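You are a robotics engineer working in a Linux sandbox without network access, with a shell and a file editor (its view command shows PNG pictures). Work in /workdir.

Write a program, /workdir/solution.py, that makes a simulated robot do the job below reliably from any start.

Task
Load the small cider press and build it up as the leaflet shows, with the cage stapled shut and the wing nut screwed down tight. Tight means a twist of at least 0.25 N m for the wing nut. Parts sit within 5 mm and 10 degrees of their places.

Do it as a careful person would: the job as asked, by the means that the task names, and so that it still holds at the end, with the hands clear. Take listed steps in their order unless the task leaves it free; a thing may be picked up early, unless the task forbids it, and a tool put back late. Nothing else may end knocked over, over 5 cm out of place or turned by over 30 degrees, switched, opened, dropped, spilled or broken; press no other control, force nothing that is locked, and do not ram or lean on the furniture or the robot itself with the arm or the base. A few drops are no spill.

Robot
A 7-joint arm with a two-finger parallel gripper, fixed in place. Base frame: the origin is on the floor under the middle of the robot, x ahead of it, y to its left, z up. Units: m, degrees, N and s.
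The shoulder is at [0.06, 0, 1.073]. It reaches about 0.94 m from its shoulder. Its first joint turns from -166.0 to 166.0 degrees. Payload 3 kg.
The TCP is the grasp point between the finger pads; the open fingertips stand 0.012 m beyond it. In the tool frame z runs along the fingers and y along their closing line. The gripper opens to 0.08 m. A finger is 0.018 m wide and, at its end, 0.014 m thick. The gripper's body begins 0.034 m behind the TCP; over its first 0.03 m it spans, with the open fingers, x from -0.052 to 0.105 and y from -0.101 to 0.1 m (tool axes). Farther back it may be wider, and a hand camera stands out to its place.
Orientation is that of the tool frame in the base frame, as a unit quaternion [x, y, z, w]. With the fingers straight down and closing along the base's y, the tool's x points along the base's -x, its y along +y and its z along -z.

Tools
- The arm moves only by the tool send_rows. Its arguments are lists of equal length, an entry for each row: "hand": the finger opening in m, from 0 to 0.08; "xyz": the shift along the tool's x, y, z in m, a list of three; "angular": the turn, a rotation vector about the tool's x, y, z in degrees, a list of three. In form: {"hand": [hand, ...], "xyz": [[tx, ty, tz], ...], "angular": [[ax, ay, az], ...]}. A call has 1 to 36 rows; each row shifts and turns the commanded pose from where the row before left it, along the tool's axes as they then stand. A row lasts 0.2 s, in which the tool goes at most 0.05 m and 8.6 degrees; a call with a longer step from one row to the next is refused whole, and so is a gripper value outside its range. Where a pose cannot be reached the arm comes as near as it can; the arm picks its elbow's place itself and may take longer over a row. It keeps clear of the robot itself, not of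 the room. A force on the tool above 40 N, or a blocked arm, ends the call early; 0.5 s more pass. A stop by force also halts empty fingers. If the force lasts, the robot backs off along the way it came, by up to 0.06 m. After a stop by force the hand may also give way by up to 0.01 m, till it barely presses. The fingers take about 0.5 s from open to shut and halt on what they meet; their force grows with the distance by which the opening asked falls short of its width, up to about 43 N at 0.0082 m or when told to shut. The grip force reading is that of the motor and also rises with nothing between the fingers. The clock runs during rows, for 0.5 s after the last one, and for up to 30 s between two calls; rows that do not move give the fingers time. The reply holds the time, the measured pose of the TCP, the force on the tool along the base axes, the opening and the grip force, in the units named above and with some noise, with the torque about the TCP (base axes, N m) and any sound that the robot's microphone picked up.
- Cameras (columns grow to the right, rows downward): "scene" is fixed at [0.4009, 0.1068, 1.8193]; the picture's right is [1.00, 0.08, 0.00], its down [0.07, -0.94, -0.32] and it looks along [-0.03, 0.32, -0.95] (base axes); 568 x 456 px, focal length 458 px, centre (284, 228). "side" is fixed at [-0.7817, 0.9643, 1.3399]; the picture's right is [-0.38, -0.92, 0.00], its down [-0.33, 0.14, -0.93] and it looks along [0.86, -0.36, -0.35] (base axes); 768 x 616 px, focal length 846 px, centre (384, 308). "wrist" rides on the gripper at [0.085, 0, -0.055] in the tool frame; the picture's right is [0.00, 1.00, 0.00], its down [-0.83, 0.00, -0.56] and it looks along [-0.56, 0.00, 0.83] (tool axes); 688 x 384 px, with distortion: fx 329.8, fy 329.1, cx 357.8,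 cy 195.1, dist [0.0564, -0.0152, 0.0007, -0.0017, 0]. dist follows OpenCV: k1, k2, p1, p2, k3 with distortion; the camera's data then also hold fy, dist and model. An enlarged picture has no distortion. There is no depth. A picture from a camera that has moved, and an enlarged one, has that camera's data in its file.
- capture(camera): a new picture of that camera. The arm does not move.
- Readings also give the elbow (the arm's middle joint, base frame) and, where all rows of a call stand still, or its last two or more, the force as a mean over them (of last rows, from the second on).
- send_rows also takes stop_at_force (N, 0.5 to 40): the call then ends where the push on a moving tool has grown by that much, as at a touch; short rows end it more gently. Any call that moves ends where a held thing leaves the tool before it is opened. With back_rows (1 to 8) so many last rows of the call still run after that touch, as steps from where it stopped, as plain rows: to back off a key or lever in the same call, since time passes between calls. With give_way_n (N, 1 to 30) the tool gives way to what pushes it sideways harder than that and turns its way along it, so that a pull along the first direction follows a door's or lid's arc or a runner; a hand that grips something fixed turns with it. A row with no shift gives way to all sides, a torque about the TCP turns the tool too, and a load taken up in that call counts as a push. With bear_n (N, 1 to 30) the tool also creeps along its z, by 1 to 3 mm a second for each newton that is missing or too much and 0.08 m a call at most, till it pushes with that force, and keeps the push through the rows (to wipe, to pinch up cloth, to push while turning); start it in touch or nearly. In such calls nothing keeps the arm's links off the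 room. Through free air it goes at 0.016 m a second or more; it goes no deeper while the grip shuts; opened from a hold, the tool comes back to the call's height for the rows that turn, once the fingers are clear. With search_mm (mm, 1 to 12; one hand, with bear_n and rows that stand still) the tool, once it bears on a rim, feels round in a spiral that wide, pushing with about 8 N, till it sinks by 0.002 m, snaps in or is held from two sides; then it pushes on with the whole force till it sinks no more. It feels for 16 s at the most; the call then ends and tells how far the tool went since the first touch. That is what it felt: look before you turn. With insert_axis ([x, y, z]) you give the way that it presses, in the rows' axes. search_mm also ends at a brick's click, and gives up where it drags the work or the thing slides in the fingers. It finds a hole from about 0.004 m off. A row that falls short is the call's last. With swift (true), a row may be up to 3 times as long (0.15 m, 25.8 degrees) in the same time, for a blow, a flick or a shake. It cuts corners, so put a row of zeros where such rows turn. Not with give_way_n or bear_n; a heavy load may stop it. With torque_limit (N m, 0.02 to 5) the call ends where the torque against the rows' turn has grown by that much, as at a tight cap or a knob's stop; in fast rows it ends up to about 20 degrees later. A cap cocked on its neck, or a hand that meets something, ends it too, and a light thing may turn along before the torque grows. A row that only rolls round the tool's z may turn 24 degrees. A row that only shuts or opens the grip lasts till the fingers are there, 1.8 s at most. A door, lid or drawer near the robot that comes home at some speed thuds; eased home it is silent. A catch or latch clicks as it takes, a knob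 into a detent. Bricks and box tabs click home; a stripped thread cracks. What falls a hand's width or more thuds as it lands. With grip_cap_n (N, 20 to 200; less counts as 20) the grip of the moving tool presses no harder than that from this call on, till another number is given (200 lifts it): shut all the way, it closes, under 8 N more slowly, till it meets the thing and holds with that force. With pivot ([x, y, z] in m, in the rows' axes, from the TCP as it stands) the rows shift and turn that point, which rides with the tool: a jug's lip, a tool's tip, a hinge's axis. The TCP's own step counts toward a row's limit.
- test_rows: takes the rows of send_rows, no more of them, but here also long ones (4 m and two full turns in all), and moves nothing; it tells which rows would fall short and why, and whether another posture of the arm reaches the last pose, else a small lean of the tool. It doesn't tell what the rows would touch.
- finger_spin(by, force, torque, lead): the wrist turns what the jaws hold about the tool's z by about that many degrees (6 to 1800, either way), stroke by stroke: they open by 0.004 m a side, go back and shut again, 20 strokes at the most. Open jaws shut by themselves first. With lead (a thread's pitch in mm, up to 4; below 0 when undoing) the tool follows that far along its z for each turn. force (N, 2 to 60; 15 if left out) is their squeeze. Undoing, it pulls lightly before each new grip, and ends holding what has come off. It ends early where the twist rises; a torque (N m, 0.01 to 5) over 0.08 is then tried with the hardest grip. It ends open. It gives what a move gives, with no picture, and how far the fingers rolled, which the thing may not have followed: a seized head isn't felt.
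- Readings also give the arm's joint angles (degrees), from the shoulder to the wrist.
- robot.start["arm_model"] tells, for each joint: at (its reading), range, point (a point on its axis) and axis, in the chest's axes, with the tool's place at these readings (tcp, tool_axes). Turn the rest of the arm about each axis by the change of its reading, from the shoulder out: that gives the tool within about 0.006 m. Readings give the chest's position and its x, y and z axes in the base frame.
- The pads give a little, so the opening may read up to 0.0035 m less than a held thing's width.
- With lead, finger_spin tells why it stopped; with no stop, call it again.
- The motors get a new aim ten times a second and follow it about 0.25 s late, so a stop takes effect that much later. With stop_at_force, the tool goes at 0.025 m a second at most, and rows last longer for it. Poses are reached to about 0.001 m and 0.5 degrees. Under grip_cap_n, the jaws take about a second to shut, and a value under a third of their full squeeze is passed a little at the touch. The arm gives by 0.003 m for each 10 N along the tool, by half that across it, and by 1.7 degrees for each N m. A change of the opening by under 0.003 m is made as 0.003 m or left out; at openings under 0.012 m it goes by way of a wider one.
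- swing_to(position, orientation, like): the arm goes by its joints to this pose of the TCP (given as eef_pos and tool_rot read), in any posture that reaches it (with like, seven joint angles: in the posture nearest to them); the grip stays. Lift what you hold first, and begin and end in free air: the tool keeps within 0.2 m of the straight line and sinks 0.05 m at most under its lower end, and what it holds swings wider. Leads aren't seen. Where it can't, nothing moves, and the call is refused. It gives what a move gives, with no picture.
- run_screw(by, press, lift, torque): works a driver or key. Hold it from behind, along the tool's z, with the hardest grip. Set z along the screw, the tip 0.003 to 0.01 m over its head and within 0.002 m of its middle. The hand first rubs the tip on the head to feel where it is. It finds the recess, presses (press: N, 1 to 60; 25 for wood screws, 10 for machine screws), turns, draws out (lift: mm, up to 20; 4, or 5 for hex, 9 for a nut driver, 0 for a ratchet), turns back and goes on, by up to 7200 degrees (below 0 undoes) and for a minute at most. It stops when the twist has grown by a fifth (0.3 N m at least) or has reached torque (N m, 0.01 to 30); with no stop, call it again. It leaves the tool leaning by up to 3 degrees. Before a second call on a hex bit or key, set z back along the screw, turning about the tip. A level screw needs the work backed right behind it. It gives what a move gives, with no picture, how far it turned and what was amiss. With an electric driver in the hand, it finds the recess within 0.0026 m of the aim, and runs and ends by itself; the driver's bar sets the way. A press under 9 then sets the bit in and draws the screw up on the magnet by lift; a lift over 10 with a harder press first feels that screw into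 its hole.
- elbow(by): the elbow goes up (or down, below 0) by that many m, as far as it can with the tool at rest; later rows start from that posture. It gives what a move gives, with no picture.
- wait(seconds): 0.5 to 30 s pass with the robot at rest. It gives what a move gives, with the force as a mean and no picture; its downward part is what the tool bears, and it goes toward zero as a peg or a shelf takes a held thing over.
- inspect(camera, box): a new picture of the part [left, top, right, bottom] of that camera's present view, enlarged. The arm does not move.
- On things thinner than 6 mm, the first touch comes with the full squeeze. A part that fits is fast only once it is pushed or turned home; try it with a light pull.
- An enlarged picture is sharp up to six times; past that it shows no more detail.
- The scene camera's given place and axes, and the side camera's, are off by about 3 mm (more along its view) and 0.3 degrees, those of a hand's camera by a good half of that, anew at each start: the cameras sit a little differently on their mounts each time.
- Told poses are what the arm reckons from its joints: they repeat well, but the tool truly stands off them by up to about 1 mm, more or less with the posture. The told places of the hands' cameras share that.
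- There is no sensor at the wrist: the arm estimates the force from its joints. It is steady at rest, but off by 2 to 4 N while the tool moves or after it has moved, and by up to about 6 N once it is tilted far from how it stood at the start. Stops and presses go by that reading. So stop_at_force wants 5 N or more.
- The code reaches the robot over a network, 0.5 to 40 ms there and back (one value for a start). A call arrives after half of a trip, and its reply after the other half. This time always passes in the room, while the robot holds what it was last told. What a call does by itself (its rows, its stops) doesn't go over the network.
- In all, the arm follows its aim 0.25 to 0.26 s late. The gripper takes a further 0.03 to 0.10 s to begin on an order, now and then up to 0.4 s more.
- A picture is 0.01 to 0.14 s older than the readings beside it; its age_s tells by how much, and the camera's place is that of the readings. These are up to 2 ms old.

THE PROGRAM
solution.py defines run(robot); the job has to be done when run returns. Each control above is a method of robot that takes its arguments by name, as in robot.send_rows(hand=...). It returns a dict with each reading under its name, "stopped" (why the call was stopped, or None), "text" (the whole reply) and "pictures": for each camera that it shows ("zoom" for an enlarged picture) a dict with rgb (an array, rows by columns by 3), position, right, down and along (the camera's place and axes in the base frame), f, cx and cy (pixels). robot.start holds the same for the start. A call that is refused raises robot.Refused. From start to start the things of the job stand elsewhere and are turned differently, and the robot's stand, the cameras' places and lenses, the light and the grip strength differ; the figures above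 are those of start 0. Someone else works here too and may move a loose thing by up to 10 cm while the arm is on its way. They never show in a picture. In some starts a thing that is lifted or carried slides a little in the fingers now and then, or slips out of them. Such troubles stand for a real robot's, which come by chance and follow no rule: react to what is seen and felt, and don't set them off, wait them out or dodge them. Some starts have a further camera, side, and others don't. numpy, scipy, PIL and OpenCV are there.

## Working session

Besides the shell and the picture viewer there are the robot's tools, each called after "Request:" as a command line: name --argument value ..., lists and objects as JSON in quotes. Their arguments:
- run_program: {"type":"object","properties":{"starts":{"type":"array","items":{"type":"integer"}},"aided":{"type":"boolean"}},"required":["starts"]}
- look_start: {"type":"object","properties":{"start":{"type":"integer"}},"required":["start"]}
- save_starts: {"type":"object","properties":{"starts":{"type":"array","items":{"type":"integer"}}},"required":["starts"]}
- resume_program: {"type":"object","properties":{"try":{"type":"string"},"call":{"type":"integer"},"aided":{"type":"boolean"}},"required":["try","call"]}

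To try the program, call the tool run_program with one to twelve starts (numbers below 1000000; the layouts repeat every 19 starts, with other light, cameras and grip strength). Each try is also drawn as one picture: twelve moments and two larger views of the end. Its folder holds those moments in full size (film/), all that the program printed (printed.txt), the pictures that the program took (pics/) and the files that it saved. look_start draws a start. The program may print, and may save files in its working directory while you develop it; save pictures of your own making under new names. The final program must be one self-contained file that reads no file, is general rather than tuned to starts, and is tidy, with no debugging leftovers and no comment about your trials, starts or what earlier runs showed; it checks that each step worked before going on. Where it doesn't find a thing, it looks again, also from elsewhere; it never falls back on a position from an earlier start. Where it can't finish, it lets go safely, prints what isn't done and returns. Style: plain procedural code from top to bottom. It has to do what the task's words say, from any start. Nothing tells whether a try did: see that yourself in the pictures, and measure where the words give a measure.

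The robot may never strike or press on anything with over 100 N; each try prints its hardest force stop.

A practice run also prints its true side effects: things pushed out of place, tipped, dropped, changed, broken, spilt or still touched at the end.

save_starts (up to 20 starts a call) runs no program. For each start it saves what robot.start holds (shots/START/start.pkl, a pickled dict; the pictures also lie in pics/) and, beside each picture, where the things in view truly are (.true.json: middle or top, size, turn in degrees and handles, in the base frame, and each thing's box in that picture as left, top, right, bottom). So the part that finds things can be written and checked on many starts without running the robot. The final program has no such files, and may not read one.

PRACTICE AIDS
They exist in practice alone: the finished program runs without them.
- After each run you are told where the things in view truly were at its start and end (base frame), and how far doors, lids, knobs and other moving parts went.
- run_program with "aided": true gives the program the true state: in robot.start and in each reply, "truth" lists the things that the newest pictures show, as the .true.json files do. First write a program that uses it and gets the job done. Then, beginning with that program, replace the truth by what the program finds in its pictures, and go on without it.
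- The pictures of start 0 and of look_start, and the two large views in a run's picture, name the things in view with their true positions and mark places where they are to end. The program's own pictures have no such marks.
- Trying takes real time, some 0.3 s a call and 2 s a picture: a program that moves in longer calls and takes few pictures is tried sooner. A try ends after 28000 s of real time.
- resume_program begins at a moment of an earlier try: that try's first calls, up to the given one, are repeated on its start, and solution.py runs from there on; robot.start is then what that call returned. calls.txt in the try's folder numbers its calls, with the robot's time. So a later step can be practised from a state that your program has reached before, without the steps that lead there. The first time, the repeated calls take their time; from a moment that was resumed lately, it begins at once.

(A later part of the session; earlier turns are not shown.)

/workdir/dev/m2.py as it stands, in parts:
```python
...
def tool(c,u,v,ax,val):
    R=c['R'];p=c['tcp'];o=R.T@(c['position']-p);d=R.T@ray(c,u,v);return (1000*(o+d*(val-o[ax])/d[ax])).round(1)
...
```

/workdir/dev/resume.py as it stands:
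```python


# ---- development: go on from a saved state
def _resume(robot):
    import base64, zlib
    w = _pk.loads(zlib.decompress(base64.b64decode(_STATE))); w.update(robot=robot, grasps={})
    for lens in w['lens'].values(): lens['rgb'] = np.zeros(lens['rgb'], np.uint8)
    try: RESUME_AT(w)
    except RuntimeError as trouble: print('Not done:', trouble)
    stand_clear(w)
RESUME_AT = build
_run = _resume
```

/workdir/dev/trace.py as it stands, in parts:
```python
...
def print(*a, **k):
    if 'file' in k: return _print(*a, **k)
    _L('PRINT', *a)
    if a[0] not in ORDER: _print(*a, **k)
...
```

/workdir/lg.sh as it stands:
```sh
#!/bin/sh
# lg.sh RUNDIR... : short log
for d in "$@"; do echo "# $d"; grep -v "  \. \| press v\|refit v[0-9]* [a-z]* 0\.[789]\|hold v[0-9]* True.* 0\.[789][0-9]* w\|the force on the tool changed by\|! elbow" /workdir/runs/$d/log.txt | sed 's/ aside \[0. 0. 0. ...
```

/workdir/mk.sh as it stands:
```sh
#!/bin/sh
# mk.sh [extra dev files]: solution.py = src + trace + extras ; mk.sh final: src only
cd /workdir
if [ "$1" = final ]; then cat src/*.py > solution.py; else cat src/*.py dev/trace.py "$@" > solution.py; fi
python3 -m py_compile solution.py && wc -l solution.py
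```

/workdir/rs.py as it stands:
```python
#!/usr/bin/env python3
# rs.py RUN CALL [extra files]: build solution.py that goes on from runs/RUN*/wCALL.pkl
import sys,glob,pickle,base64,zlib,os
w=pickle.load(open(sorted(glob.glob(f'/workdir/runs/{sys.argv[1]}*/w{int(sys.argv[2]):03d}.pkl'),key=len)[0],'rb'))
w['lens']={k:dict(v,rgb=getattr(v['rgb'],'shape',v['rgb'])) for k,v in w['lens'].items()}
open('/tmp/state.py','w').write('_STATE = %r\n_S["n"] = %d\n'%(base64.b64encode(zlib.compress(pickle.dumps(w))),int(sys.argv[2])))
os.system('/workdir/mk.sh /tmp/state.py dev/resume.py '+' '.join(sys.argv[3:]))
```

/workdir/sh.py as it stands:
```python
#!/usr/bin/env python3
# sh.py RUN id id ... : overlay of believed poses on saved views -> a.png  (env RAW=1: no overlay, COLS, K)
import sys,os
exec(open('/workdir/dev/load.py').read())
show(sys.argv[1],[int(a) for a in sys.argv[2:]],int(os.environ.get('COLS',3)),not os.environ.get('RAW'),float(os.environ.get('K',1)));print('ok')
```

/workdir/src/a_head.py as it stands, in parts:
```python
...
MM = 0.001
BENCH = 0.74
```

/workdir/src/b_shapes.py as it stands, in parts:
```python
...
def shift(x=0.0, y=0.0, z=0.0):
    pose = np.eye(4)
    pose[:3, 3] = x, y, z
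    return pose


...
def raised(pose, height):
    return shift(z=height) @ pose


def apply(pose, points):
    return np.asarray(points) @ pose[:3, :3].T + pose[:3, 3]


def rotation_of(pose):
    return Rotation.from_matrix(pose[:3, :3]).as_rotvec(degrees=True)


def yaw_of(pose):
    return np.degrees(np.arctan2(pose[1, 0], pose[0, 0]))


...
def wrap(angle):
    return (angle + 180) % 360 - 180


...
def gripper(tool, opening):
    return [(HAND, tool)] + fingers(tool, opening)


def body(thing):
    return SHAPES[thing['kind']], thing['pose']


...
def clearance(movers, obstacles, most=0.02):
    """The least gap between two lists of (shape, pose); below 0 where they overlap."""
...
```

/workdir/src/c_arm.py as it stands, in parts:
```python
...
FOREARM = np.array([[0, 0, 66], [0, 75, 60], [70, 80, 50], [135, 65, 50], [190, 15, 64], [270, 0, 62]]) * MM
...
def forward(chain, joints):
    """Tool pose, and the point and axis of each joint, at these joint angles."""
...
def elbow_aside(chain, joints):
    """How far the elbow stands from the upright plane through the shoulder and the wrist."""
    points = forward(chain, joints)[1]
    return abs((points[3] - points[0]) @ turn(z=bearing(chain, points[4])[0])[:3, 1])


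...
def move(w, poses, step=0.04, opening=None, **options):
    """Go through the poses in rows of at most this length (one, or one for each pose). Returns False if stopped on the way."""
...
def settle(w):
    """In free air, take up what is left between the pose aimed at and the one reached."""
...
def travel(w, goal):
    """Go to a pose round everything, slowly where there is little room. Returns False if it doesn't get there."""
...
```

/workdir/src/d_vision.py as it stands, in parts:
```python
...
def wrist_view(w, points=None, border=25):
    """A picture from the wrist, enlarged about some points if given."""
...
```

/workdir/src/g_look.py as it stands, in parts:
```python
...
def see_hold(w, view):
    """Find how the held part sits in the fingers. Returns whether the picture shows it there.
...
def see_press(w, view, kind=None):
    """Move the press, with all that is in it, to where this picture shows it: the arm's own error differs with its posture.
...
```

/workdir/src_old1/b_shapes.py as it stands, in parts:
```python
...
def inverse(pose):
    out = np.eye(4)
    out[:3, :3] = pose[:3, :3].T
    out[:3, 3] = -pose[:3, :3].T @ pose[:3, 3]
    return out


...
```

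```bash
cd /workdir && ls runs | tail -20 && W=150 ./lg.sh 023_start6 023_start8 | grep -v "nut gap"
```

```text
015_start13
016_start13
017_start13
018_start13
019_start13
020_start13
021_start1
021_start2
021_start3
021_start4
022_start1
022_start2
022_start3
022_start4
023_start11
023_start5
023_start6
023_start7
023_start8
023_start9
# 023_start6
17 survey ['pr', 'le', 'pl', 'bu', 'bu', 'ho', 'bo', 'bo', 'ca', 'ca', 'bl', 'bl', 'nu', 'st', 'st'] mount [ 2.2 -0.1  1.4] [ 0.   0.1 -0. ]
17 == pick bundle [0.218, 0.457, 0.771] at [19. 30. 56.] lean 17 cost 1.6
34 bundle down 0.4
38 bundle True [-0.7  0.1 -0. ] 0.3
38 == pick bundle [0.431, 0.259, 0.771] at [19. 30. 56.] lean 17 cost 1.9
54 bundle down 0.6
58 bundle True [-0.4  2.2 -0. ] 0.3
58 == pick cage [0.601, 0.469, 0.786] at [ 0. 61. 86.] lean 52 cost 0.7
74 cage down -0.3
78 cage True [0.2 0.8 0. ] -0.0
78 == pick cage [0.345, 0.688, 0.786] at [ 0. 61. 86.] lean 45 cost 2.9
95 cage down 1.1
102 cage down 1.1
106 cage True [ 0.2  0.9 -0. ] 0.2
106 == pick staple [0.041, 0.759, 0.768] at [ 0.  0. 16.] lean 0 cost 0.0
122 staple down 20.0
129 staple down 1.5
133 staple True [-0.8 -0.7  0. ] -1.7
133 == pick staple [-0.001, 0.722, 0.767] at [ 0.  0. 16.] lean 9 cost 0.6
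149 staple down 1.0
153 staple True [0.4 0.3 0. ] -1.6
153 == pick board [0.482, 0.385, 0.758] at [19. 25. 32.] lean 17 cost 1.8
167 board down 0.2
171 board True [ 0.9  1.3 -0. ] 0.1
171 == pick board [0.217, 0.636, 0.758] at [19. 25. 32.] lean 17 cost 2.0
181   ! send_rows {} ['stopped in row 7: the held thing left the tool']
182 == look round ['board']
186 found v44 [('board', [0.214, 0.638, 0.758], 117, None)]
186 == pick board [0.214, 0.638, 0.758] at [19. 25. 32.] lean 17 cost 2.0
200 board down -0.1
204 board True [ 0.   0.5 -0. ] -0.1
204 == pick block [0.678, 0.133, 0.75] at [  0. -38.  20.] lean 0 cost 0.9
220 block down -0.3
224 block True [-0.6 -0.7  0. ] -1.1
224 == pick block [0.358, 0.809, 0.75] at [ 0. 21. 20.] lean 38 skew (-48, 0) cost 6.6
228   ! send_rows {'stop_at_force': 12} ['the wrist leant on something, up to 24 N']
229 refit v56 block 0.64 [-0.1 -1.  -0. ] [-0.   0.   0.1]
230   ! send_rows {'stop_at_force': 12} ['the wrist leant on something, up to 45 N', 'hardest press of base, trunk or arm so far: 40 N', 'stopped in r
231   ! send_rows {'stop_at_force': 15} ['hardest press of base, trunk or arm so far: 40 N']
232   ! send_rows {} ['hardest press of base, trunk or arm so far: 40 N']
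232 == pick block [0.359, 0.808, 0.75] at [ 0. 30. 20.] lean 38 skew (-48, 0) cost 6.7
233   ! send_rows {} ['hardest press of base, trunk or arm so far: 40 N']
234   ! send_rows {} ['hardest press of base, trunk or arm so far: 40 N']
236   ! send_rows {'stop_at_force': 12} ['hardest press of base, trunk or arm so far: 40 N']
237 refit v58 block 0.64 [-0.2 -1.3 -0. ] [-0.   0.   0.2]
238   ! send_rows {'stop_at_force': 12} ['the wrist leant on something, up to 17 N', 'hardest press of base, trunk or arm so far: 40 N']
239   ! send_rows {'stop_at_force': 8} ['the wrist leant on something, up to 20 N', 'hardest press of base, trunk or arm so far: 40 N']
240   ! send_rows {'stop_at_force': 8} ['the wrist leant on something, up to 19 N', 'hardest press of base, trunk or arm so far: 40 N']
241   ! send_rows {'grip_cap_n': 200} ['the wrist leant on something, up to 20 N', 'hardest press of base, trunk or arm so far: 40 N']
242   ! send_rows {} ['the wrist leant on something, up to 19 N', 'hardest press of base, trunk or arm so far: 40 N']
243 hold v59 True [-12.8   0.2  -1. ] [ -0.2 -27.3   0.1] 0.64 w 0.0181
243 == bench [0.17 0.56]
244   ! send_rows {} ['hardest press of base, trunk or arm so far: 40 N']
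245   ! send_rows {} ['hardest press of base, trunk or arm so far: 40 N']
246 hold v60 True [-0.5  0.1 -0.6] [-0.  -0.4 -0.1] 0.66 w 0.0181
247 block down 22.9
248   ! send_rows {'stop_at_force': 15} ['hardest press of base, trunk or arm so far: 40 N']
249   ! send_rows {} ['hardest press of base, trunk or arm so far: 40 N']
250 hold v61 True [ 0.  -0.  -0.1] [ 0.1  0.1 -0.1] 0.66 w 0.0181
251 block down 25.8
252   ! send_rows {'stop_at_force': 15} ['hardest press of base, trunk or arm so far: 40 N']
253   ! send_rows {} ['hardest press of base, trunk or arm so far: 40 N']
254 hold v62 True [ 0. -0. -0.] [ 0.   0.1 -0.1] 0.67 w 0.0181
255 block down 25.0
256   ! send_rows {'stop_at_force': 15} ['hardest press of base, trunk or arm so far: 40 N']
257   ! send_rows {} ['hardest press of base, trunk or arm so far: 40 N']
258 hold v63 True [ 0.  -0.  -0.1] [-0.1  0.4 -0.1] 0.63 w 0.0181
259 block down 25.3
260   ! send_rows {'stop_at_force': 15} ['hardest press of base, trunk or arm so far: 40 N']
261   ! send_rows {} ['hardest press of base, trunk or arm so far: 40 N']
262 hold v64 True [ 0.  -0.  -0.1] [-0.   0.1 -0.1] 0.66 w 0.0181
263 block down 25.0
264   ! send_rows {'stop_at_force': 15} ['hardest press of base, trunk or arm so far: 40 N']
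265   ! send_rows {} ['hardest press of base, trunk or arm so far: 40 N']
266 hold v65 True [ 0.   0.  -0.1] [-0.1  0.2 -0. ] 0.63 w 0.0181
267 block down 25.4
268   ! send_rows {'stop_at_force': 15} ['hardest press of base, trunk or arm so far: 40 N']
268 == bench [0.36 0.81]
268 travel failed [ 55.9  37.1  16.5 121.3 114.1  44.2  18. ] [ -45.  -286.9  -99.8] [ 0.1 -0.6 -0.5]
268 Not done: a block cannot be set down. Still to be fitted: block, plate, nut.
270   ! send_rows {} ['hardest press of base, trunk or arm so far: 40 N']
271   ! send_rows {'stop_at_force': 15} ['hardest press of base, trunk or arm so far: 40 N']
272   ! send_rows {} ['hardest press of base, trunk or arm so far: 40 N']
272 end 481.9
# 023_start8
17 survey ['pr', 'le', 'pl', 'bu', 'bu', 'ho', 'bo', 'bo', 'ca', 'ca', 'bl', 'bl', 'nu', 'st', 'st'] mount [0.3 0.3 0.6] [-0.  -0.1 -0. ]
17 == pick bundle [0.547, 0.038, 0.771] at [-19.  30.  56.] lean 17 cost 1.7
33 bundle down 0.2
37 bundle True [-0.2  1.   0. ] -0.0
37 == pick bundle [0.629, 0.23, 0.771] at [-19.  30.  56.] lean 17 cost 1.7
52 bundle down 0.3
56 bundle True [-0.3  3.  -0. ] -1.1
56 == pick cage [0.711, -0.4, 0.786] at [ 0. 61. 86.] lean 52 cost 0.8
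71 cage down 0.2
75 cage True [ 0.   1.4 -0. ] -0.0
75 == pick cage [0.853, 0.171, 0.786] at [-20.  58.  86.] lean 45 cost 2.6
90 cage down 5.1
95 cage down 5.6
102 cage down 2.6
107 cage down 5.1
113 cage down 4.5
120 cage down 3.9
121 == bench [ 0.66 -0.32]
127 cage down 2.4
131 == pick cage [0.629, -0.319, 0.786] at [ 0. 61. 86.] lean 45 cost 1.4
147 cage down 4.0
153 cage down 4.1
158 cage down 0.5
162 cage True [-0.8  1.1  0. ] -0.1
162 == pick staple [0.74, 0.297, 0.767] at [ 0.  0. 16.] lean 0 cost 0.1
177 staple down 1.4
181 staple True [ 0.1 -0.5  0. ] 1.8
181 == pick staple [0.791, 0.321, 0.767] at [ 0.  0. 16.] lean 0 skew (0, -4) cost 2.6
197 staple down 1.7
201 staple True [-0.8 -1.5  0. ] 0.6
201 == pick board [0.918, -0.215, 0.758] at [19. 25. 32.] lean -31 cost 4.4
216 board down 0.5
220 board True [1.1 1.7 0. ] 0.0
220 == pick board [0.856, -0.004, 0.758] at [-19.  25.  32.] lean 0 skew (0, 4) cost 2.6
229 == bench [0.64 0.18]
233 board down 0.1
237 == pick board [0.625, 0.205, 0.758] at [19. 25. 32.] lean 17 cost 1.9
254 board down -0.2
258 board True [-1.1  0.3  0. ] 0.2
258 == pick block [0.67, -0.148, 0.75] at [ 0. 38. 20.] lean -9 cost 3.9
272 block down -0.9
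276 block True [-0.5  0.6 -0. ] 0.5
276 == pick block [0.779, 0.439, 0.75] at [ 0.  0. 20.] lean 45 skew (35, 0) cost 4.1
287 == bench [0.62 0.24]
292 block down -3.3
296 == pick block [0.625, 0.242, 0.75] at [  0. -38.  20.] lean 0 cost 0.9
311 block down -0.1
315 block True [-0.9 -0.3  0. ] 1.8
315 == pick plate [0.565, -0.217, 0.751] at [ 0.  0. 22.] lean 0 cost 0.2
322 == pick plate [0.565, -0.217, 0.751] at [ 0.  0. 22.] lean 0 cost 0.3
327 refit v81 plate 0 [0. 0. 0.] [ 0. -0. -0.]
329 == pick plate [0.587, -0.167, 0.751] at [ 0.  0. 22.] lean 0 cost 0.2
336 == pick plate [0.586, -0.167, 0.751] at [ 0.  0. 22.] lean 0 cost 0.2
351 plate down -0.4
355 plate True [ 0.5 -0.7  0. ] -0.3
355 == pick nut [0.561, -0.422, 0.755] at [ 0.  0. 16.] lean 0 cost 0.2
367   ! send_rows {} ['heard: thud', 'stopped in row 16: the held thing left the tool']
367 travel failed [  7.2  18.1 -16.8 110.7   6.5  51.9  38.2] [-17.7 -95.8  -5.1] [ 0.4 -0.3 21.3]
368 == look round ['nut']
371 found v92 [('nut', [0.707, -0.101, 0.755], 91, None)]
371 Not done: no nut can be reached. Still to be fitted: nut.
373 end 594.1
```

```bash
cd /workdir && ls runs/023_start6 | head -30; ls runs/023_start6/film; grep -n "^\[22[4-9]\|^\[23[0-9]" runs/023_start6/log.txt | cut -c1-260; grep -n "^\[6[0-9] " runs/023_start11/log.txt | cut -c1-260
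```

```text
calls.txt
fail268.pkl
film
film.png
log.txt
pics
printed.txt
solution.py
v001.pkl
v002.pkl
v003.pkl
v004.pkl
v005.pkl
v006.pkl
v007.pkl
v008.pkl
v009.pkl
v010.pkl
v011.pkl
v012.pkl
v013.pkl
v014.pkl
v015.pkl
v016.pkl
v017.pkl
v018.pkl
v019.pkl
v020.pkl
v021.pkl
v022.pkl
00_0s.png
01_29s.png
02_57s.png
03_90s.png
04_111s.png
05_153s.png
06_183s.png
07_233s.png
08_276s.png
09_327s.png
10_404s.png
11_482s.png
272:[224 467s] press v54 ['[-0.  -0.7 -0. ] [ 0. -0.  0.]']
273:[224 468s] refit v54 block 0.86 [ 0.2 -0.7  0. ] [-0.  -0.   0.1]
274:[224 468s] PRINT block True [-0.6 -0.7  0. ] -1.1
275:[224 474s] == pick block [0.358, 0.809, 0.75] at [ 0. 21. 20.] lean 38 skew (-48, 0) cost 6.6 aside [0. 0. 0.] t 369.8
276:[225 481s]   . 28 rows err [-0.3  0.3 -0.6] 0.4 z 88.9 F [-0.7 -1.8 -0.2] M [0.11 0.04 0.11] w 0.0215 q [  49   77   38   54  -60   24 -158]
277:[226 481s]   . 1 rows err [-0.5  0.3 -0.7] 0.4 z 88.8 F [-0.73 -2.5  -0.02] M [0.19 0.13 0.09] w 0.0633 q [  49   77   38   54  -60   24 -158]
278:[227 482s] refit v55 block 0.85 [0.5 0.  0. ] [-0.   0.  -0.5]
279:[228 486s]   ! send_rows {'stop_at_force': 12} ['the wrist leant on something, up to 24 N']
280:[228 486s]   . 10 rows err [-1.2  1.1  2.4] 0.1 z 49.9 F [-1.3  0.   1.3] M [-0.07 -0.03  0.16] w 0.0633 q [  52   83   38   48  -59   22 -160]
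281:[229 487s] refit v56 block 0.64 [-0.1 -1.  -0. ] [-0.   0.   0.1]
282:[230 491s]   ! send_rows {'stop_at_force': 12} ['the wrist leant on something, up to 45 N', 'hardest press of base, trunk or arm so far: 40 N', 'stopped in row 6: the arm was blocked (hand on something outside)']
283:[230 491s]   . 6 rows err [ 1.   5.6 18.8] 0.9 z 38.3 F [-1.6 -0.3 -1.3] M [ 0.08 -0.02 -0.03] w 0.0633 q [  53   87   38   43  -58   22 -162]
284:[231 495s]   ! send_rows {'stop_at_force': 15} ['hardest press of base, trunk or arm so far: 40 N']
285:[231 495s]   . 5 rows err [ 0.  -0.3  0.8] 0.1 z 64.1 F [-0.6  0.3 -1.6] M [-0.01  0.09 -0.03] w 0.0633 q [  51   82   37   48  -58   22 -160]
286:[232 496s]   ! send_rows {} ['hardest press of base, trunk or arm so far: 40 N']
287:[232 496s]   . 2 rows err [-0.5 -0.3  1. ] 0.1 z 90.5 F [ 0.8  0.5 -2.3] M [ 0.04  0.12 -0.02] w 0.0633 q [  50   78   37   52  -58   23 -158]
288:[232 502s] == pick block [0.359, 0.808, 0.75] at [ 0. 30. 20.] lean 38 skew (-48, 0) cost 6.7 aside [0. 0. 0.] t 390.7
289:[233 507s]   ! send_rows {} ['hardest press of base, trunk or arm so far: 40 N']
290:[233 507s]   . 1 rows err [-0.2 -0.9  0.8] 0.0 z 90.3 F [ 0.  -1.3 -1.8] M [0.24 0.11 0.01] w 0.0633 q [  51   78   38   52  -58   24 -159]
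291:[234 507s]   ! send_rows {} ['hardest press of base, trunk or arm so far: 40 N']
292:[234 507s]   . 1 rows err [-0.1 -0.9  0.8] 0.0 z 90.3 F [-0.03 -1.42 -1.7 ] M [0.24 0.11 0.01] w 0.0633 q [  51   78   38   52  -58   24 -159]
293:[235 508s] refit v57 block 0.86 [ 0.4  1.1 -0. ] [-0.   0.  -0.2]
294:[236 511s]   ! send_rows {'stop_at_force': 12} ['hardest press of base, trunk or arm so far: 40 N']
295:[236 511s]   . 10 rows err [-1.1 -0.8  0.9] 0.2 z 48.4 F [-0.3 -0.8 -2.2] M [ 0.14 -0.05  0.03] w 0.0633 q [  53   85   37   44  -57   24 -161]
296:[237 511s] refit v58 block 0.64 [-0.2 -1.3 -0. ] [-0.   0.   0.2]
297:[238 517s]   ! send_rows {'stop_at_force': 12} ['the wrist leant on something, up to 17 N', 'hardest press of base, trunk or arm so far: 40 N']
298:[238 517s]   . 6 rows err [-2.8  0.8  3.4] 0.1 z 22.9 F [-1.6  1.1 -0.8] M [-0.05  0.01 -0.02] w 0.0633 q [  56   90   38   38  -55   23 -164]
299:[239 519s]   ! send_rows {'stop_at_force': 8} ['the wrist leant on something, up to 20 N', 'hardest press of base, trunk or arm so far: 40 N']
300:[239 519s]   . 2 rows err [-2.7  0.7  1.4] 0.4 z 20.9 F [-2.   0.2 -0.4] M [-0.08 -0.1   0.  ] w 0.0633 q [  56   90   38   38  -55   23 -165]
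69:[60 134s] refit v16 cage 0.91 [-0.4 -0.5  0. ] [-0.   0.  -0.1]
70:[61 136s]   . 10 rows err [0.5 0.7 0.3] 0.3 z 114.3 F [ 2.8 -1.8  1.2] M [ 0.05  0.25 -0.02] w 0.0239 q [38 53 28 86 43 46 66]
71:[62 137s] refit v17 cage 0.89 [-0.3 -0.1  0. ] [-0.  0.  0.]
72:[63 138s]   . 6 rows err [0.3 1.4 0.9] 0.3 z 86.9 F [ 1.1 -1.2  2.5] M [-0.26  0.08 -0.19] w 0.0239 q [38 56 28 84 43 45 65]
73:[64 139s]   ! send_rows {'stop_at_force': 8} ['the wrist leant on something, up to 10 N']
74:[64 139s]   . 2 rows err [-0.9  0.9  0.3] 0.3 z 86.3 F [ 0.4 -0.6  2.8] M [-0.36  0.   -0.18] w 0.0239 q [38 56 28 84 43 45 65]
75:[65 140s]   ! send_rows {'stop_at_force': 8} ['the wrist leant on something, up to 10 N']
76:[65 140s]   . 2 rows err [-1.   0.8  0.3] 0.3 z 86.3 F [0.6 0.  2.7] M [-0.38  0.03 -0.12] w 0.0239 q [38 56 28 84 43 46 65]
77:[66 141s]   ! send_rows {'grip_cap_n': 200} ['the wrist leant on something, up to 28 N', 'stopped in row 1: the arm was blocked (hand on something outside)']
78:[66 141s]   . 1 rows err [ 0.3  0.5 -0.3] 0.4 z 85.7 F [ 0.95 -0.07  2.57] M [-0.31  0.16 -0.14] w 0.0096 q [38 56 28 84 43 45 65]
79:[67 143s]   ! send_rows {} ['the wrist leant on something, up to 8 N']
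80:[67 143s]   . 7 rows err [ 0.1  0.  -0.4] 0.2 z 118.3 F [ 0.8 -1.5 -0.1] M [-0.16  0.11 -0.24] w 0.0096 q [38 52 28 86 43 46 67]
81:[68 144s] hold v18 True [ 0.8 -0.   0.9] [ 1.4 -0.3 -0.5] 0.92 w 0.0096
82:[69 152s]   . 24 rows err [-0.1  0.2 -0.6] 0.3 z 153.1 F [ 1.  -2.3  0.7] M [-0.23  0.07 -0.32] w 0.0096 q [ 16  23  27 125  57  53  45]
```

```bash
cd /workdir && cat > dev/t15.py <<'E'
exec(open('/workdir/dev/load.py').read())
np.set_printoptions(precision=1,suppress=True,linewidth=200)
for run,call,qs in (('023_start6',224,[[52,83,38,48,-59,22,-160],[53,87,38,43,-58,22,-162],[53,85,37,44,-57,24,-161],[56,90,38,38,-55,23,-164]]),('023_start11',None,[[38,56,28,84,43,45,65]])):
    f=f'/workdir/runs/{run}/w{call:03d}.pkl' if call else sorted(glob.glob(f'/workdir/runs/{run}/w05*.pkl'))[-1]
    w=pickle.load(open(f,'rb'));print(f)
    for q in qs:
        q=np.array(q,float);tool,P,A=forward(w['chain'],q)
        balls=np.vstack([P[4]+FOREARM[:,:2]@[-A[4],A[5]],P[6]-np.outer([.09,.145],A[6])]);radii=np.r_[FOREARM[:,2],.052,.054]
        print(q,'tcp',tool[:3,3]*1000,'elbow',P[3]*1000,'wrist',P[4]*1000,'A5',A[5].round(2), 'aside',elbow_aside(w['chain'],q))
        for t in w['things']:
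            sh,p=body(t);loc=apply(inverse(p),balls)
            d=np.array([np.linalg.norm(b-sh['probes'],axis=1).min() for b in loc])-radii
            if d.min()<.05: print('  ',t['kind'],(d*1000).round(),'hand',round(1000*clearance(gripper(tool,.06),[body(t)],.05)))
        print('   bench',((balls[:,2]-radii-BENCH)*1000).round())
E
python3 dev/t15.py; cat start0/pics/000_side.json | head -c 600
```

```text
/workdir/runs/023_start6/w224.pkl
[  52.   83.   38.   48.  -59.   22. -160.] tcp [334.3 834.1 796.7] elbow [ 218.   284.6 1046.9] wrist [314.3 638.3 905.7] A5 [-1.  -0.  -0.2] aside 0.04138680017057542
   bundle [ 32.  81. 104. 127. 135. 198. 129. 136.] hand 50
   bundle [ 39.  77.  88. 101. 103. 162. 141. 143.] hand 50
   board [ 23.  75.  93. 115. 113. 177. 118. 118.] hand 50
   cage [ -7.  45.  70. 100. 109. 174.  93.  98.] hand 50
   cage [ -0.  39.  55.  69.  70. 128. 103. 104.] hand 50
   staple [-16.  38.  48.  72.  88. 166.  85.  83.] hand 50
   board [ 26.  70.  72.  77.  78. 141. 129. 127.] hand 50
   bench [100.  90. 134. 169. 193. 239. 152. 193.]
[  53.   87.   38.   43.  -58.   22. -162.] tcp [346.4 830.7 774.9] elbow [ 211.5  285.3 1024.5] wrist [319.8 635.5 883.6] A5 [-1.   0.  -0.2] aside 0.03217876459877567
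   press [ 32.  59.  84.  93.  57. 115. 120. 115.] hand 50
   bundle [ 15.  71.  91. 113. 119. 184. 112. 116.] hand 50
   bundle [ 24.  67.  75.  85.  84. 144. 127. 124.] hand 50
   board [  9.  67.  82. 102. 101. 165. 105.  99.] hand 50
   cage [-23.  38.  58.  87.  95. 161.  78.  78.] hand 50
   cage [-13.  33.  43.  54.  50. 111.  90.  85.] hand 50
   block [ 67. 125. 105.  82.  48. 104. 146. 135.] hand 50
   staple [-23.  34.  39.  61.  75. 154.  73.  64.] hand 50
   board [ 13.  63.  64.  64.  61. 126. 115. 110.] hand 50
   bench [ 78.  69. 113. 148. 171. 216. 131. 172.]
[  53.   85.   37.   44.  -57.   24. -161.] tcp [351.2 830.  785.4] elbow [ 213.3  285.8 1034.8] wrist [322.1 637.9 898.9] A5 [-1.   0.  -0.2] aside 0.033103571074849514
   press [ 47.  68.  95.  91.  60. 119. 131. 121.] hand 50
   bundle [ 24.  74.  96. 119. 128. 192. 121. 128.] hand 50
   bundle [ 33.  71.  80.  93.  95. 154. 135. 137.] hand 50
   board [ 16.  68.  85. 107. 107. 172. 110. 109.] hand 50
   cage [-15.  38.  61.  92. 102. 168.  87.  91.] hand 50
   cage [ -5.  33.  47.  61.  61. 121.  98.  98.] hand 50
   staple [-21.  34.  40.  65.  82. 161.  80.  76.] hand 50
   board [ 21.  64.  67.  69.  70. 134. 123. 122.] hand 50
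   bench [ 93.  84. 127. 162. 185. 229. 144. 186.]
[  56.   90.   38.   38.  -55.   23. -164.] tcp [333.1 837.1 763.8] elbow [ 194.7  290.3 1007.9] wrist [304.6 642.4 872.9] A5 [-1.   0.1 -0.2] aside 0.02244655912363869
   press [ 30.  68.  88. 106.  66. 115. 120. 124.] hand 50
   bundle [ 24.  88. 103. 118. 116. 180. 118. 117.] hand 50
   bundle [ 31.  83.  87.  90.  79. 136. 131. 125.] hand 50
   board [ 20.  85.  95. 107. 101. 163. 112. 105.] hand 50
   cage [-11.  56.  71.  91.  92. 162.  83.  79.] hand 50
   cage [ -5.  51.  56.  62.  46. 104.  94.  85.] hand 50
   staple [ -9.  53.  55.  66.  69. 146.  80.  67.] hand 50
   board [ 22.  80.  80.  73.  58. 121. 120. 112.] hand 50
   bench [ 67.  61. 104. 138. 159. 202. 121. 162.]
/workdir/runs/023_start11/w057.pkl
[38. 56. 28. 84. 43. 45. 65.] tcp [344.6 685.6 828. ] elbow [ 274.8  217.  1189.2] wrist [391.9 530.8 984.3] A5 [-0.1  0.7  0.7] aside 0.06708549392272259
   press [ -4.  74. 110. 140. 147. 221.  34.  34.] hand 36
   bench [178. 238. 298. 331. 318. 363. 152. 184.]
{"position": [-0.7817, 0.9643, 1.3399], "right": [-0.3837, -0.9234, 0.0], "down": [-0.3278, 0.1362, -0.9349], "along": [0.8633, -0.3587, -0.355], "f": 846.2, "cx": 384.0, "cy": 308.0, "age_s": 0.067}
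```

View /workdir/runs/023_start6/film.png

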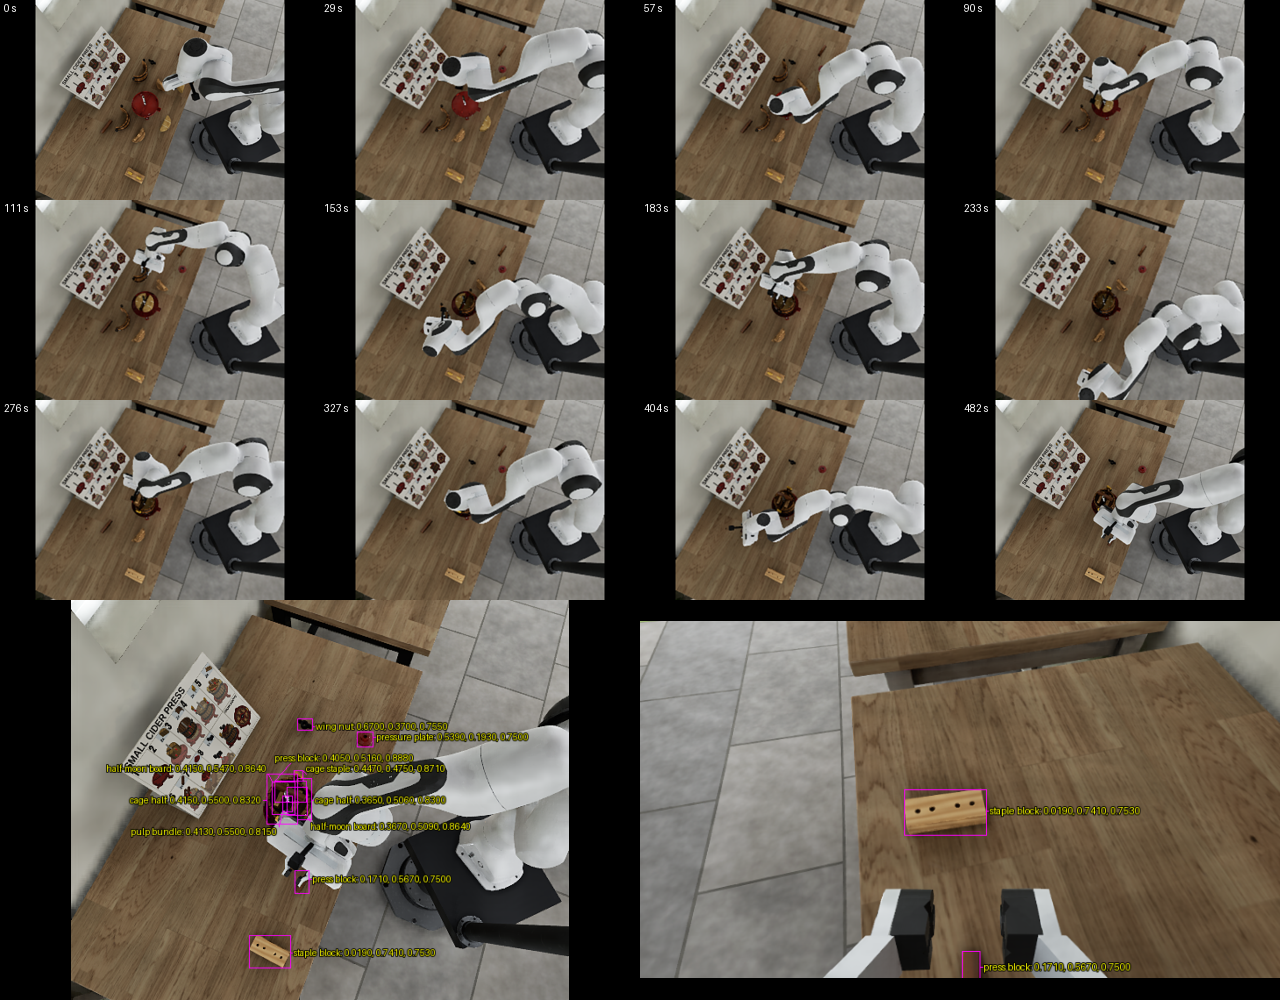

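```bash
cd /workdir && awk -F'[][ ]' '$2>=82 && $2<=108' runs/023_start8/log.txt | cut -c1-190 | sed 's/^\[\([0-9]*\) [0-9]*s\]/\1/'
```

```text
82   . 2 rows err [-0.  -0.1  0.6] 0.2 z 86.6 F [ 0.7 -0.3  0.5] M [-0.35 -0.21  0.17] w 0.0228 q [15 52 -5 83 79 32 74]
83   . 2 rows err [-0.4 -0.   0.9] 0.2 z 86.9 F [0.7 0.2 0.2] M [-0.31 -0.15  0.17] w 0.0228 q [15 52 -5 83 79 32 74]
84   . 1 rows err [-0.2 -0.1  0.5] 0.2 z 86.5 F [0.79 0.31 0.36] M [-0.2  -0.31  0.13] w 0.0097 q [15 52 -5 83 79 32 74]
85   . 7 rows err [-0.2  0.3  0.2] 0.2 z 119.2 F [-1.3  0.6 -3.7] M [-0.16 -0.3   0.01] w 0.0097 q [16 48 -6 85 77 33 77]
86 hold v22 True [ 0.2 -0.2  0.2] [ 1.2  0.  -0.6] 0.85 w 0.0097
87   . 25 rows err [ 0.2 -0.2 -0.2] 0.1 z 154.3 F [-1.2 -0.7 -2.3] M [-0.06 -0.37  0.06] w 0.0095 q [ -1  32 -15 103  45  80  35]
88 hold v23 True [ 0.3 -0.3  0.4] [-0.  -2.1  1.2] 0.73 w 0.0095
88 press v23 ['[ 0.4 -0.  -0. ] [ 0. -0. -0.]']
89   . 11 rows err [-0.1  0.1  0. ] 0.2 z 137.1 F [-0.6 -1.8 -2.5] M [ 0.13 -0.37 -0.02] w 0.0095 q [ -2  36 -14 100  47  81  33]
90   ! send_rows {'stop_at_force': 8} ['stopped in row 4: the force on the tool changed by as much as was asked']
90   . 4 rows err [ 0.6 -0.3  8.1] 0.3 z 135.7 F [ 0.3 -1.  -1.6] M [ 0.05 -0.27  0.03] w 0.0095 q [ -2  36 -13  99  47  81  32]
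90 PRINT cage down 5.1
91   . 5 rows err [-0.8  0.2 -1.3] 0.5 z 153.3 F [-0.6 -0.1 -2.5] M [-0.04 -0.14 -0.07] w 0.0095 q [ -2  33 -14 101  46  82  34]
92   . 1 rows err [-0.9 -0.  -0.7] 0.5 z 153.9 F [-0.11 -1.18 -1.92] M [-0.03 -0.12 -0.17] w 0.0095 q [ -2  33 -14 102  46  82  34]
93 hold v24 True [0.2 0.1 0.2] [ 0.1 -1.3  0.1] 0.82 w 0.0095
93 press v24 ['[ 0.6 -0.   0. ] [-0.  0.  0.]']
94   . 10 rows err [-0.3 -0.   0.1] 0.4 z 137.2 F [-0.5  0.  -1.1] M [-0.05 -0.46 -0.04] w 0.0095 q [ -3  36 -13  99  47  82  33]
95   ! send_rows {'stop_at_force': 8} ['stopped in row 3: the force on the tool changed by as much as was asked']
95   . 4 rows err [-0.1 -0.5  8.6] 0.3 z 136.2 F [-1.  -1.1 -2.1] M [-0.02 -0.42 -0.1 ] w 0.0095 q [ -3  37 -13  99  47  82  33]
95 PRINT cage down 5.6
96   . 5 rows err [-0.4  0.1 -0.7] 0.1 z 153.9 F [-0.6  0.  -2.7] M [-0.06 -0.2  -0.01] w 0.0095 q [ -3  34 -13 101  46  83  33]
97   . 1 rows err [-0.2  0.1 -0.4] 0.1 z 154.2 F [-0.61  0.04 -2.7 ] M [-0.05 -0.18 -0.01] w 0.0095 q [ -3  34 -13 101  46  83  33]
98 hold v25 True [0.  0.1 0. ] [ 0.1 -0.7  0. ] 0.77 w 0.0095
98 press v25 ['[0.4 0.3 0. ] [-0.  0. -0.]']
99   . 10 rows err [ 0.2  0.5 -0.6] 0.3 z 136.5 F [ 0.3  0.7 -2.1] M [-0.03 -0.24  0.24] w 0.0095 q [ -4  36 -13  99  47  82  32]
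100   . 2 rows err [-0.7 -0.2  0.1] 0.3 z 137.2 F [ 0.6  0.  -2.8] M [-0.13 -0.21 -0.02] w 0.0095 q [ -4  37 -12  99  47  83  32]
101   . 2 rows err [ 0.3 -0.4 -0.4] 0.3 z 136.7 F [-0.8 -1.  -1.8] M [-0.03 -0.4  -0.21] w 0.0095 q [ -4  37 -13  99  47  82  32]
102   ! send_rows {'stop_at_force': 8} ['stopped in row 4: the force on the tool changed by as much as was asked']
102   . 4 rows err [ 0.5 -0.1  5.6] 0.4 z 133.2 F [ 0.  -1.1 -0.5] M [-0.07 -0.14 -0.01] w 0.0095 q [ -4  37 -12  99  47  82  32]
102 PRINT cage down 2.6
103   . 5 rows err [-0.7 -0.3 -0.4] 0.3 z 154.2 F [ 0.3 -1.3 -3.1] M [-0.02 -0.31 -0.05] w 0.0095 q [ -4  34 -13 101  47  84  33]
104   . 1 rows err [-0.6 -0.3 -0.4] 0.3 z 154.2 F [ 0.41 -1.35 -3.01] M [-0.03 -0.3  -0.04] w 0.0095 q [ -4  34 -13 101  47  84  33]
105 hold v26 True [-0.  -0.  -0.1] [-0.  -0.3 -0. ] 0.8 w 0.0095
105 press v26 ['[-0.1  0.2 -0. ] [-0.  0. -0.]']
106   . 10 rows err [ 0.1 -0.5  0.2] 0.4 z 137.3 F [0.  0.  0.1] M [-0.34 -0.4   0.11] w 0.0095 q [ -4  37 -12  98  47  83  32]
107   ! send_rows {'stop_at_force': 8} ['stopped in row 3: the force on the tool changed by as much as was asked']
107   . 4 rows err [-0.1  0.   8.1] 0.5 z 135.7 F [ 0.3 -0.4  1.2] M [-0.22 -0.32  0.1 ] w 0.0095 q [ -4  37 -12  98  47  83  32]
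107 PRINT cage down 5.1
108   . 5 rows err [-0.5 -0.2 -0.6] 0.4 z 154.0 F [-0.6 -0.3 -1.9] M [-0.15 -0.3  -0.05] w 0.0095 q [ -4  34 -12 100  46  84  33]
```

```bash
cd /workdir && COLS=2 K=1.4 python3 sh.py 023_start8 23 24 27 28 && python3 -c "
import json;print(json.load(open('shots/8/pics/000_scene.true.json'))['things'][:3])"
```

```text
ok
[{'name': 'pulp bundle', 'centre': [0.629, 0.229, 0.771], 'size': [0.107, 0.046, 0.062], 'yaw': -38.0, 'tilt': 0, 'foot_top_z': [0.74, 0.802], 'box': [214, 305, 240, 355]}, {'name': 'cage half', 'centre': [0.852, 0.171, 0.786], 'size': [0.166, 0.063, 0.092], 'yaw': 34.0, 'tilt': 0, 'foot_top_z': [0.74, 0.832], 'box': [136, 224, 209, 265]}, {'name': 'cage staple', 'centre': [0.74, 0.297, 0.767], 'size': [0.01, 0.028, 0.045], 'yaw': -65.0, 'tilt': 0, 'foot_top_z': [0.745, 0.79], 'box': [161, 316, 175, 324]}]
```

View /workdir/a.png

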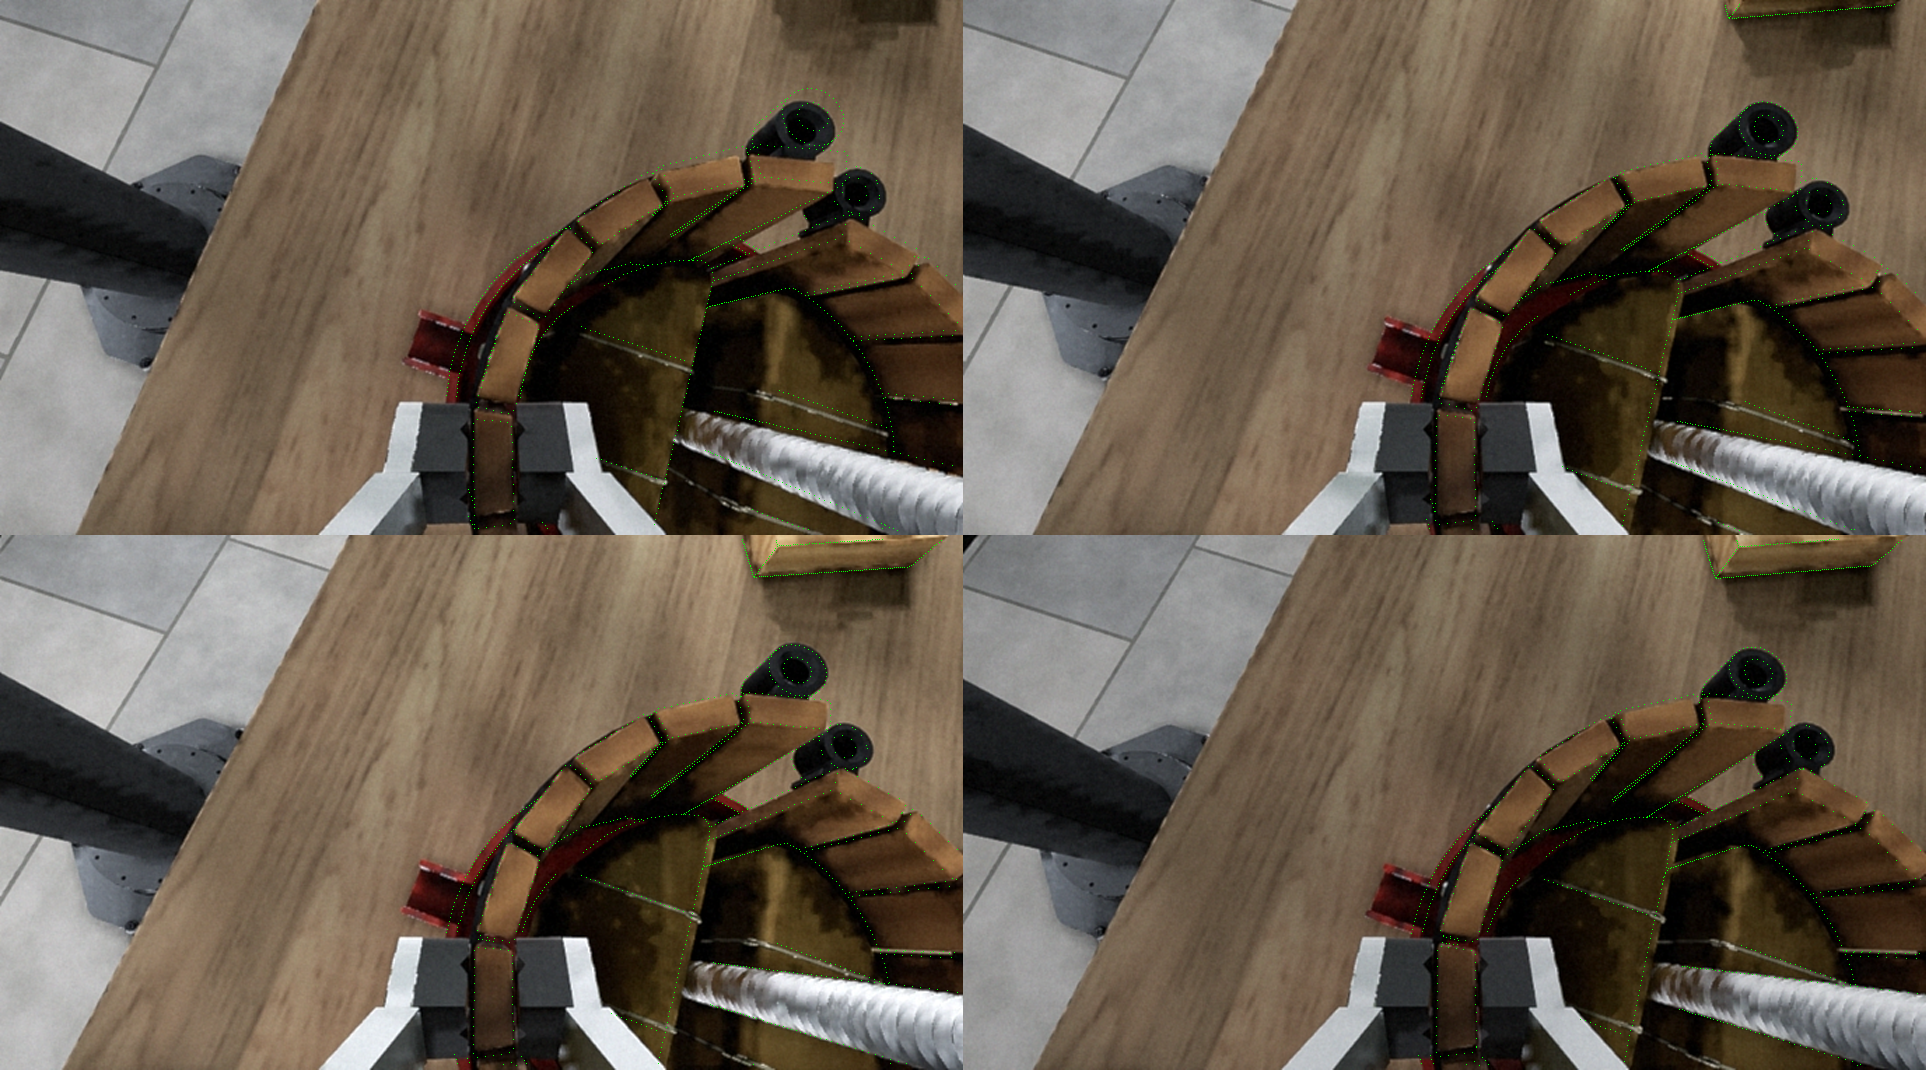

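```bash
cd /workdir && cat > dev/x_window.py <<'E'


def lower(w, goal_now, way, at_press):
    thing = w['held']
    def tool_at(offset, nudge=(0, 0, 0)):
        return goal_now() @ shift(*np.add(offset, nudge) * MM) @ inverse(thing['in_hand'])
    def tru():
        r = w['robot'].capture(camera='wrist'); P = inverse(goal_now())
        return [(t['name'][:4], (apply(P, t['centre']) / MM).round(1).tolist(), round(wrap(t['yaw'] - yaw_of(goal_now())), 1), t['tilt']) for t in r.get('truth', []) if t['name'][:4] in ('cage', 'pulp') and np.linalg.norm(apply(P, t['centre'])) < .12]
    for nudge in [(0, 1, 0)] + [(0, y, 0) for y in (5, 4, 3, 2, 1, 0, -1, -2)] + [(x, 1.5, 0) for x in (2, -2, 4, -4)]:
        travel(w, tool_at(way[0]))
        view = wrist_view(w); see_hold(w, view); see_press(w, view)
        top = tool_at(way[0])
        move(w, [tool_at(offset, nudge) for offset in way], 0.004, stop_at_force=10)
        settle(w)
        move(w, [tool_at((0, 0, -2), nudge)], 0.002, stop_at_force=6)
        e = inverse(goal_now()) @ w['tool'] @ thing['in_hand']
        print('cage', nudge, 'at', (e[:3, 3] / MM).round(1), rotation_of(e).round(1), bool(w['stopped']), tru())
        move(w, [raised(w['aim'], 0.004), top], 0.005, stop_at_force=15)
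    raise SystemExit
E
./rs.py 023_start8 131 dev/x_window.py
```

```text
1812 solution.py
```

Request:
resume_program --try "023_start8" --call 131 --aided true

```text
start 8: the program ran to its end; ended at 343 s after 97 calls; force stops 0; side effects: tp cage0 is still touched; picture: runs/024_start8/film.png
truly, at the start (base frame, m): pulp bundle middle [0.629, 0.229, 0.771], turned -38.0 degrees; cage half middle [0.852, 0.171, 0.786], turned 34.0 degrees; cage staple middle [0.74, 0.297, 0.767], turned -65.0 degrees; half-moon board middle [0.856, -0.005, 0.758], turned 39.0 degrees; press block middle [0.778, 0.439, 0.75], turned -146.0 degrees; pulp bundle middle [0.547, 0.037, 0.771], turned 107.0 degrees; cage half middle [0.713, -0.401, 0.786], turned -84.0 degrees; cage staple middle [0.791, 0.321, 0.767], turned -65.0 degrees; half-moon board middle [0.919, -0.215, 0.758], turned -171.0 degrees; press block middle [0.671, -0.149, 0.75], turned -84.0 degrees; pressure plate middle [0.565, -0.218, 0.75], turned 153.0 degrees; wing nut middle [0.562, -0.423, 0.755], turned 52.0 degrees
truly, at the end (base frame, m): pulp bundle middle [0.732, 0.0, 0.815], turned -90.0 degrees; cage half middle [0.659, 0.0, 0.854], turned 90.0 degrees; cage staple middle [0.74, 0.297, 0.767], turned -65.0 degrees; half-moon board middle [0.856, -0.005, 0.758], turned 39.0 degrees; press block middle [0.778, 0.439, 0.75], turned -146.0 degrees; pulp bundle middle [0.671, 0.0, 0.815], turned 89.0 degrees; cage half middle [0.736, 0.0, 0.83], turned -90.0 degrees; cage staple middle [0.791, 0.321, 0.767], turned -65.0 degrees; half-moon board middle [0.919, -0.215, 0.758], turned -171.0 degrees; press block middle [0.671, -0.149, 0.75], turned -84.0 degrees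; pressure plate middle [0.565, -0.218, 0.75], turned 153.0 degrees; wing nut middle [0.562, -0.423, 0.755], turned 52.0 degrees; staple block middle [0.765, 0.309, 0.753], turned -65.0 degrees; leaflet middle [1.058, 0.059, 0.873], turned -91.0 degrees
```

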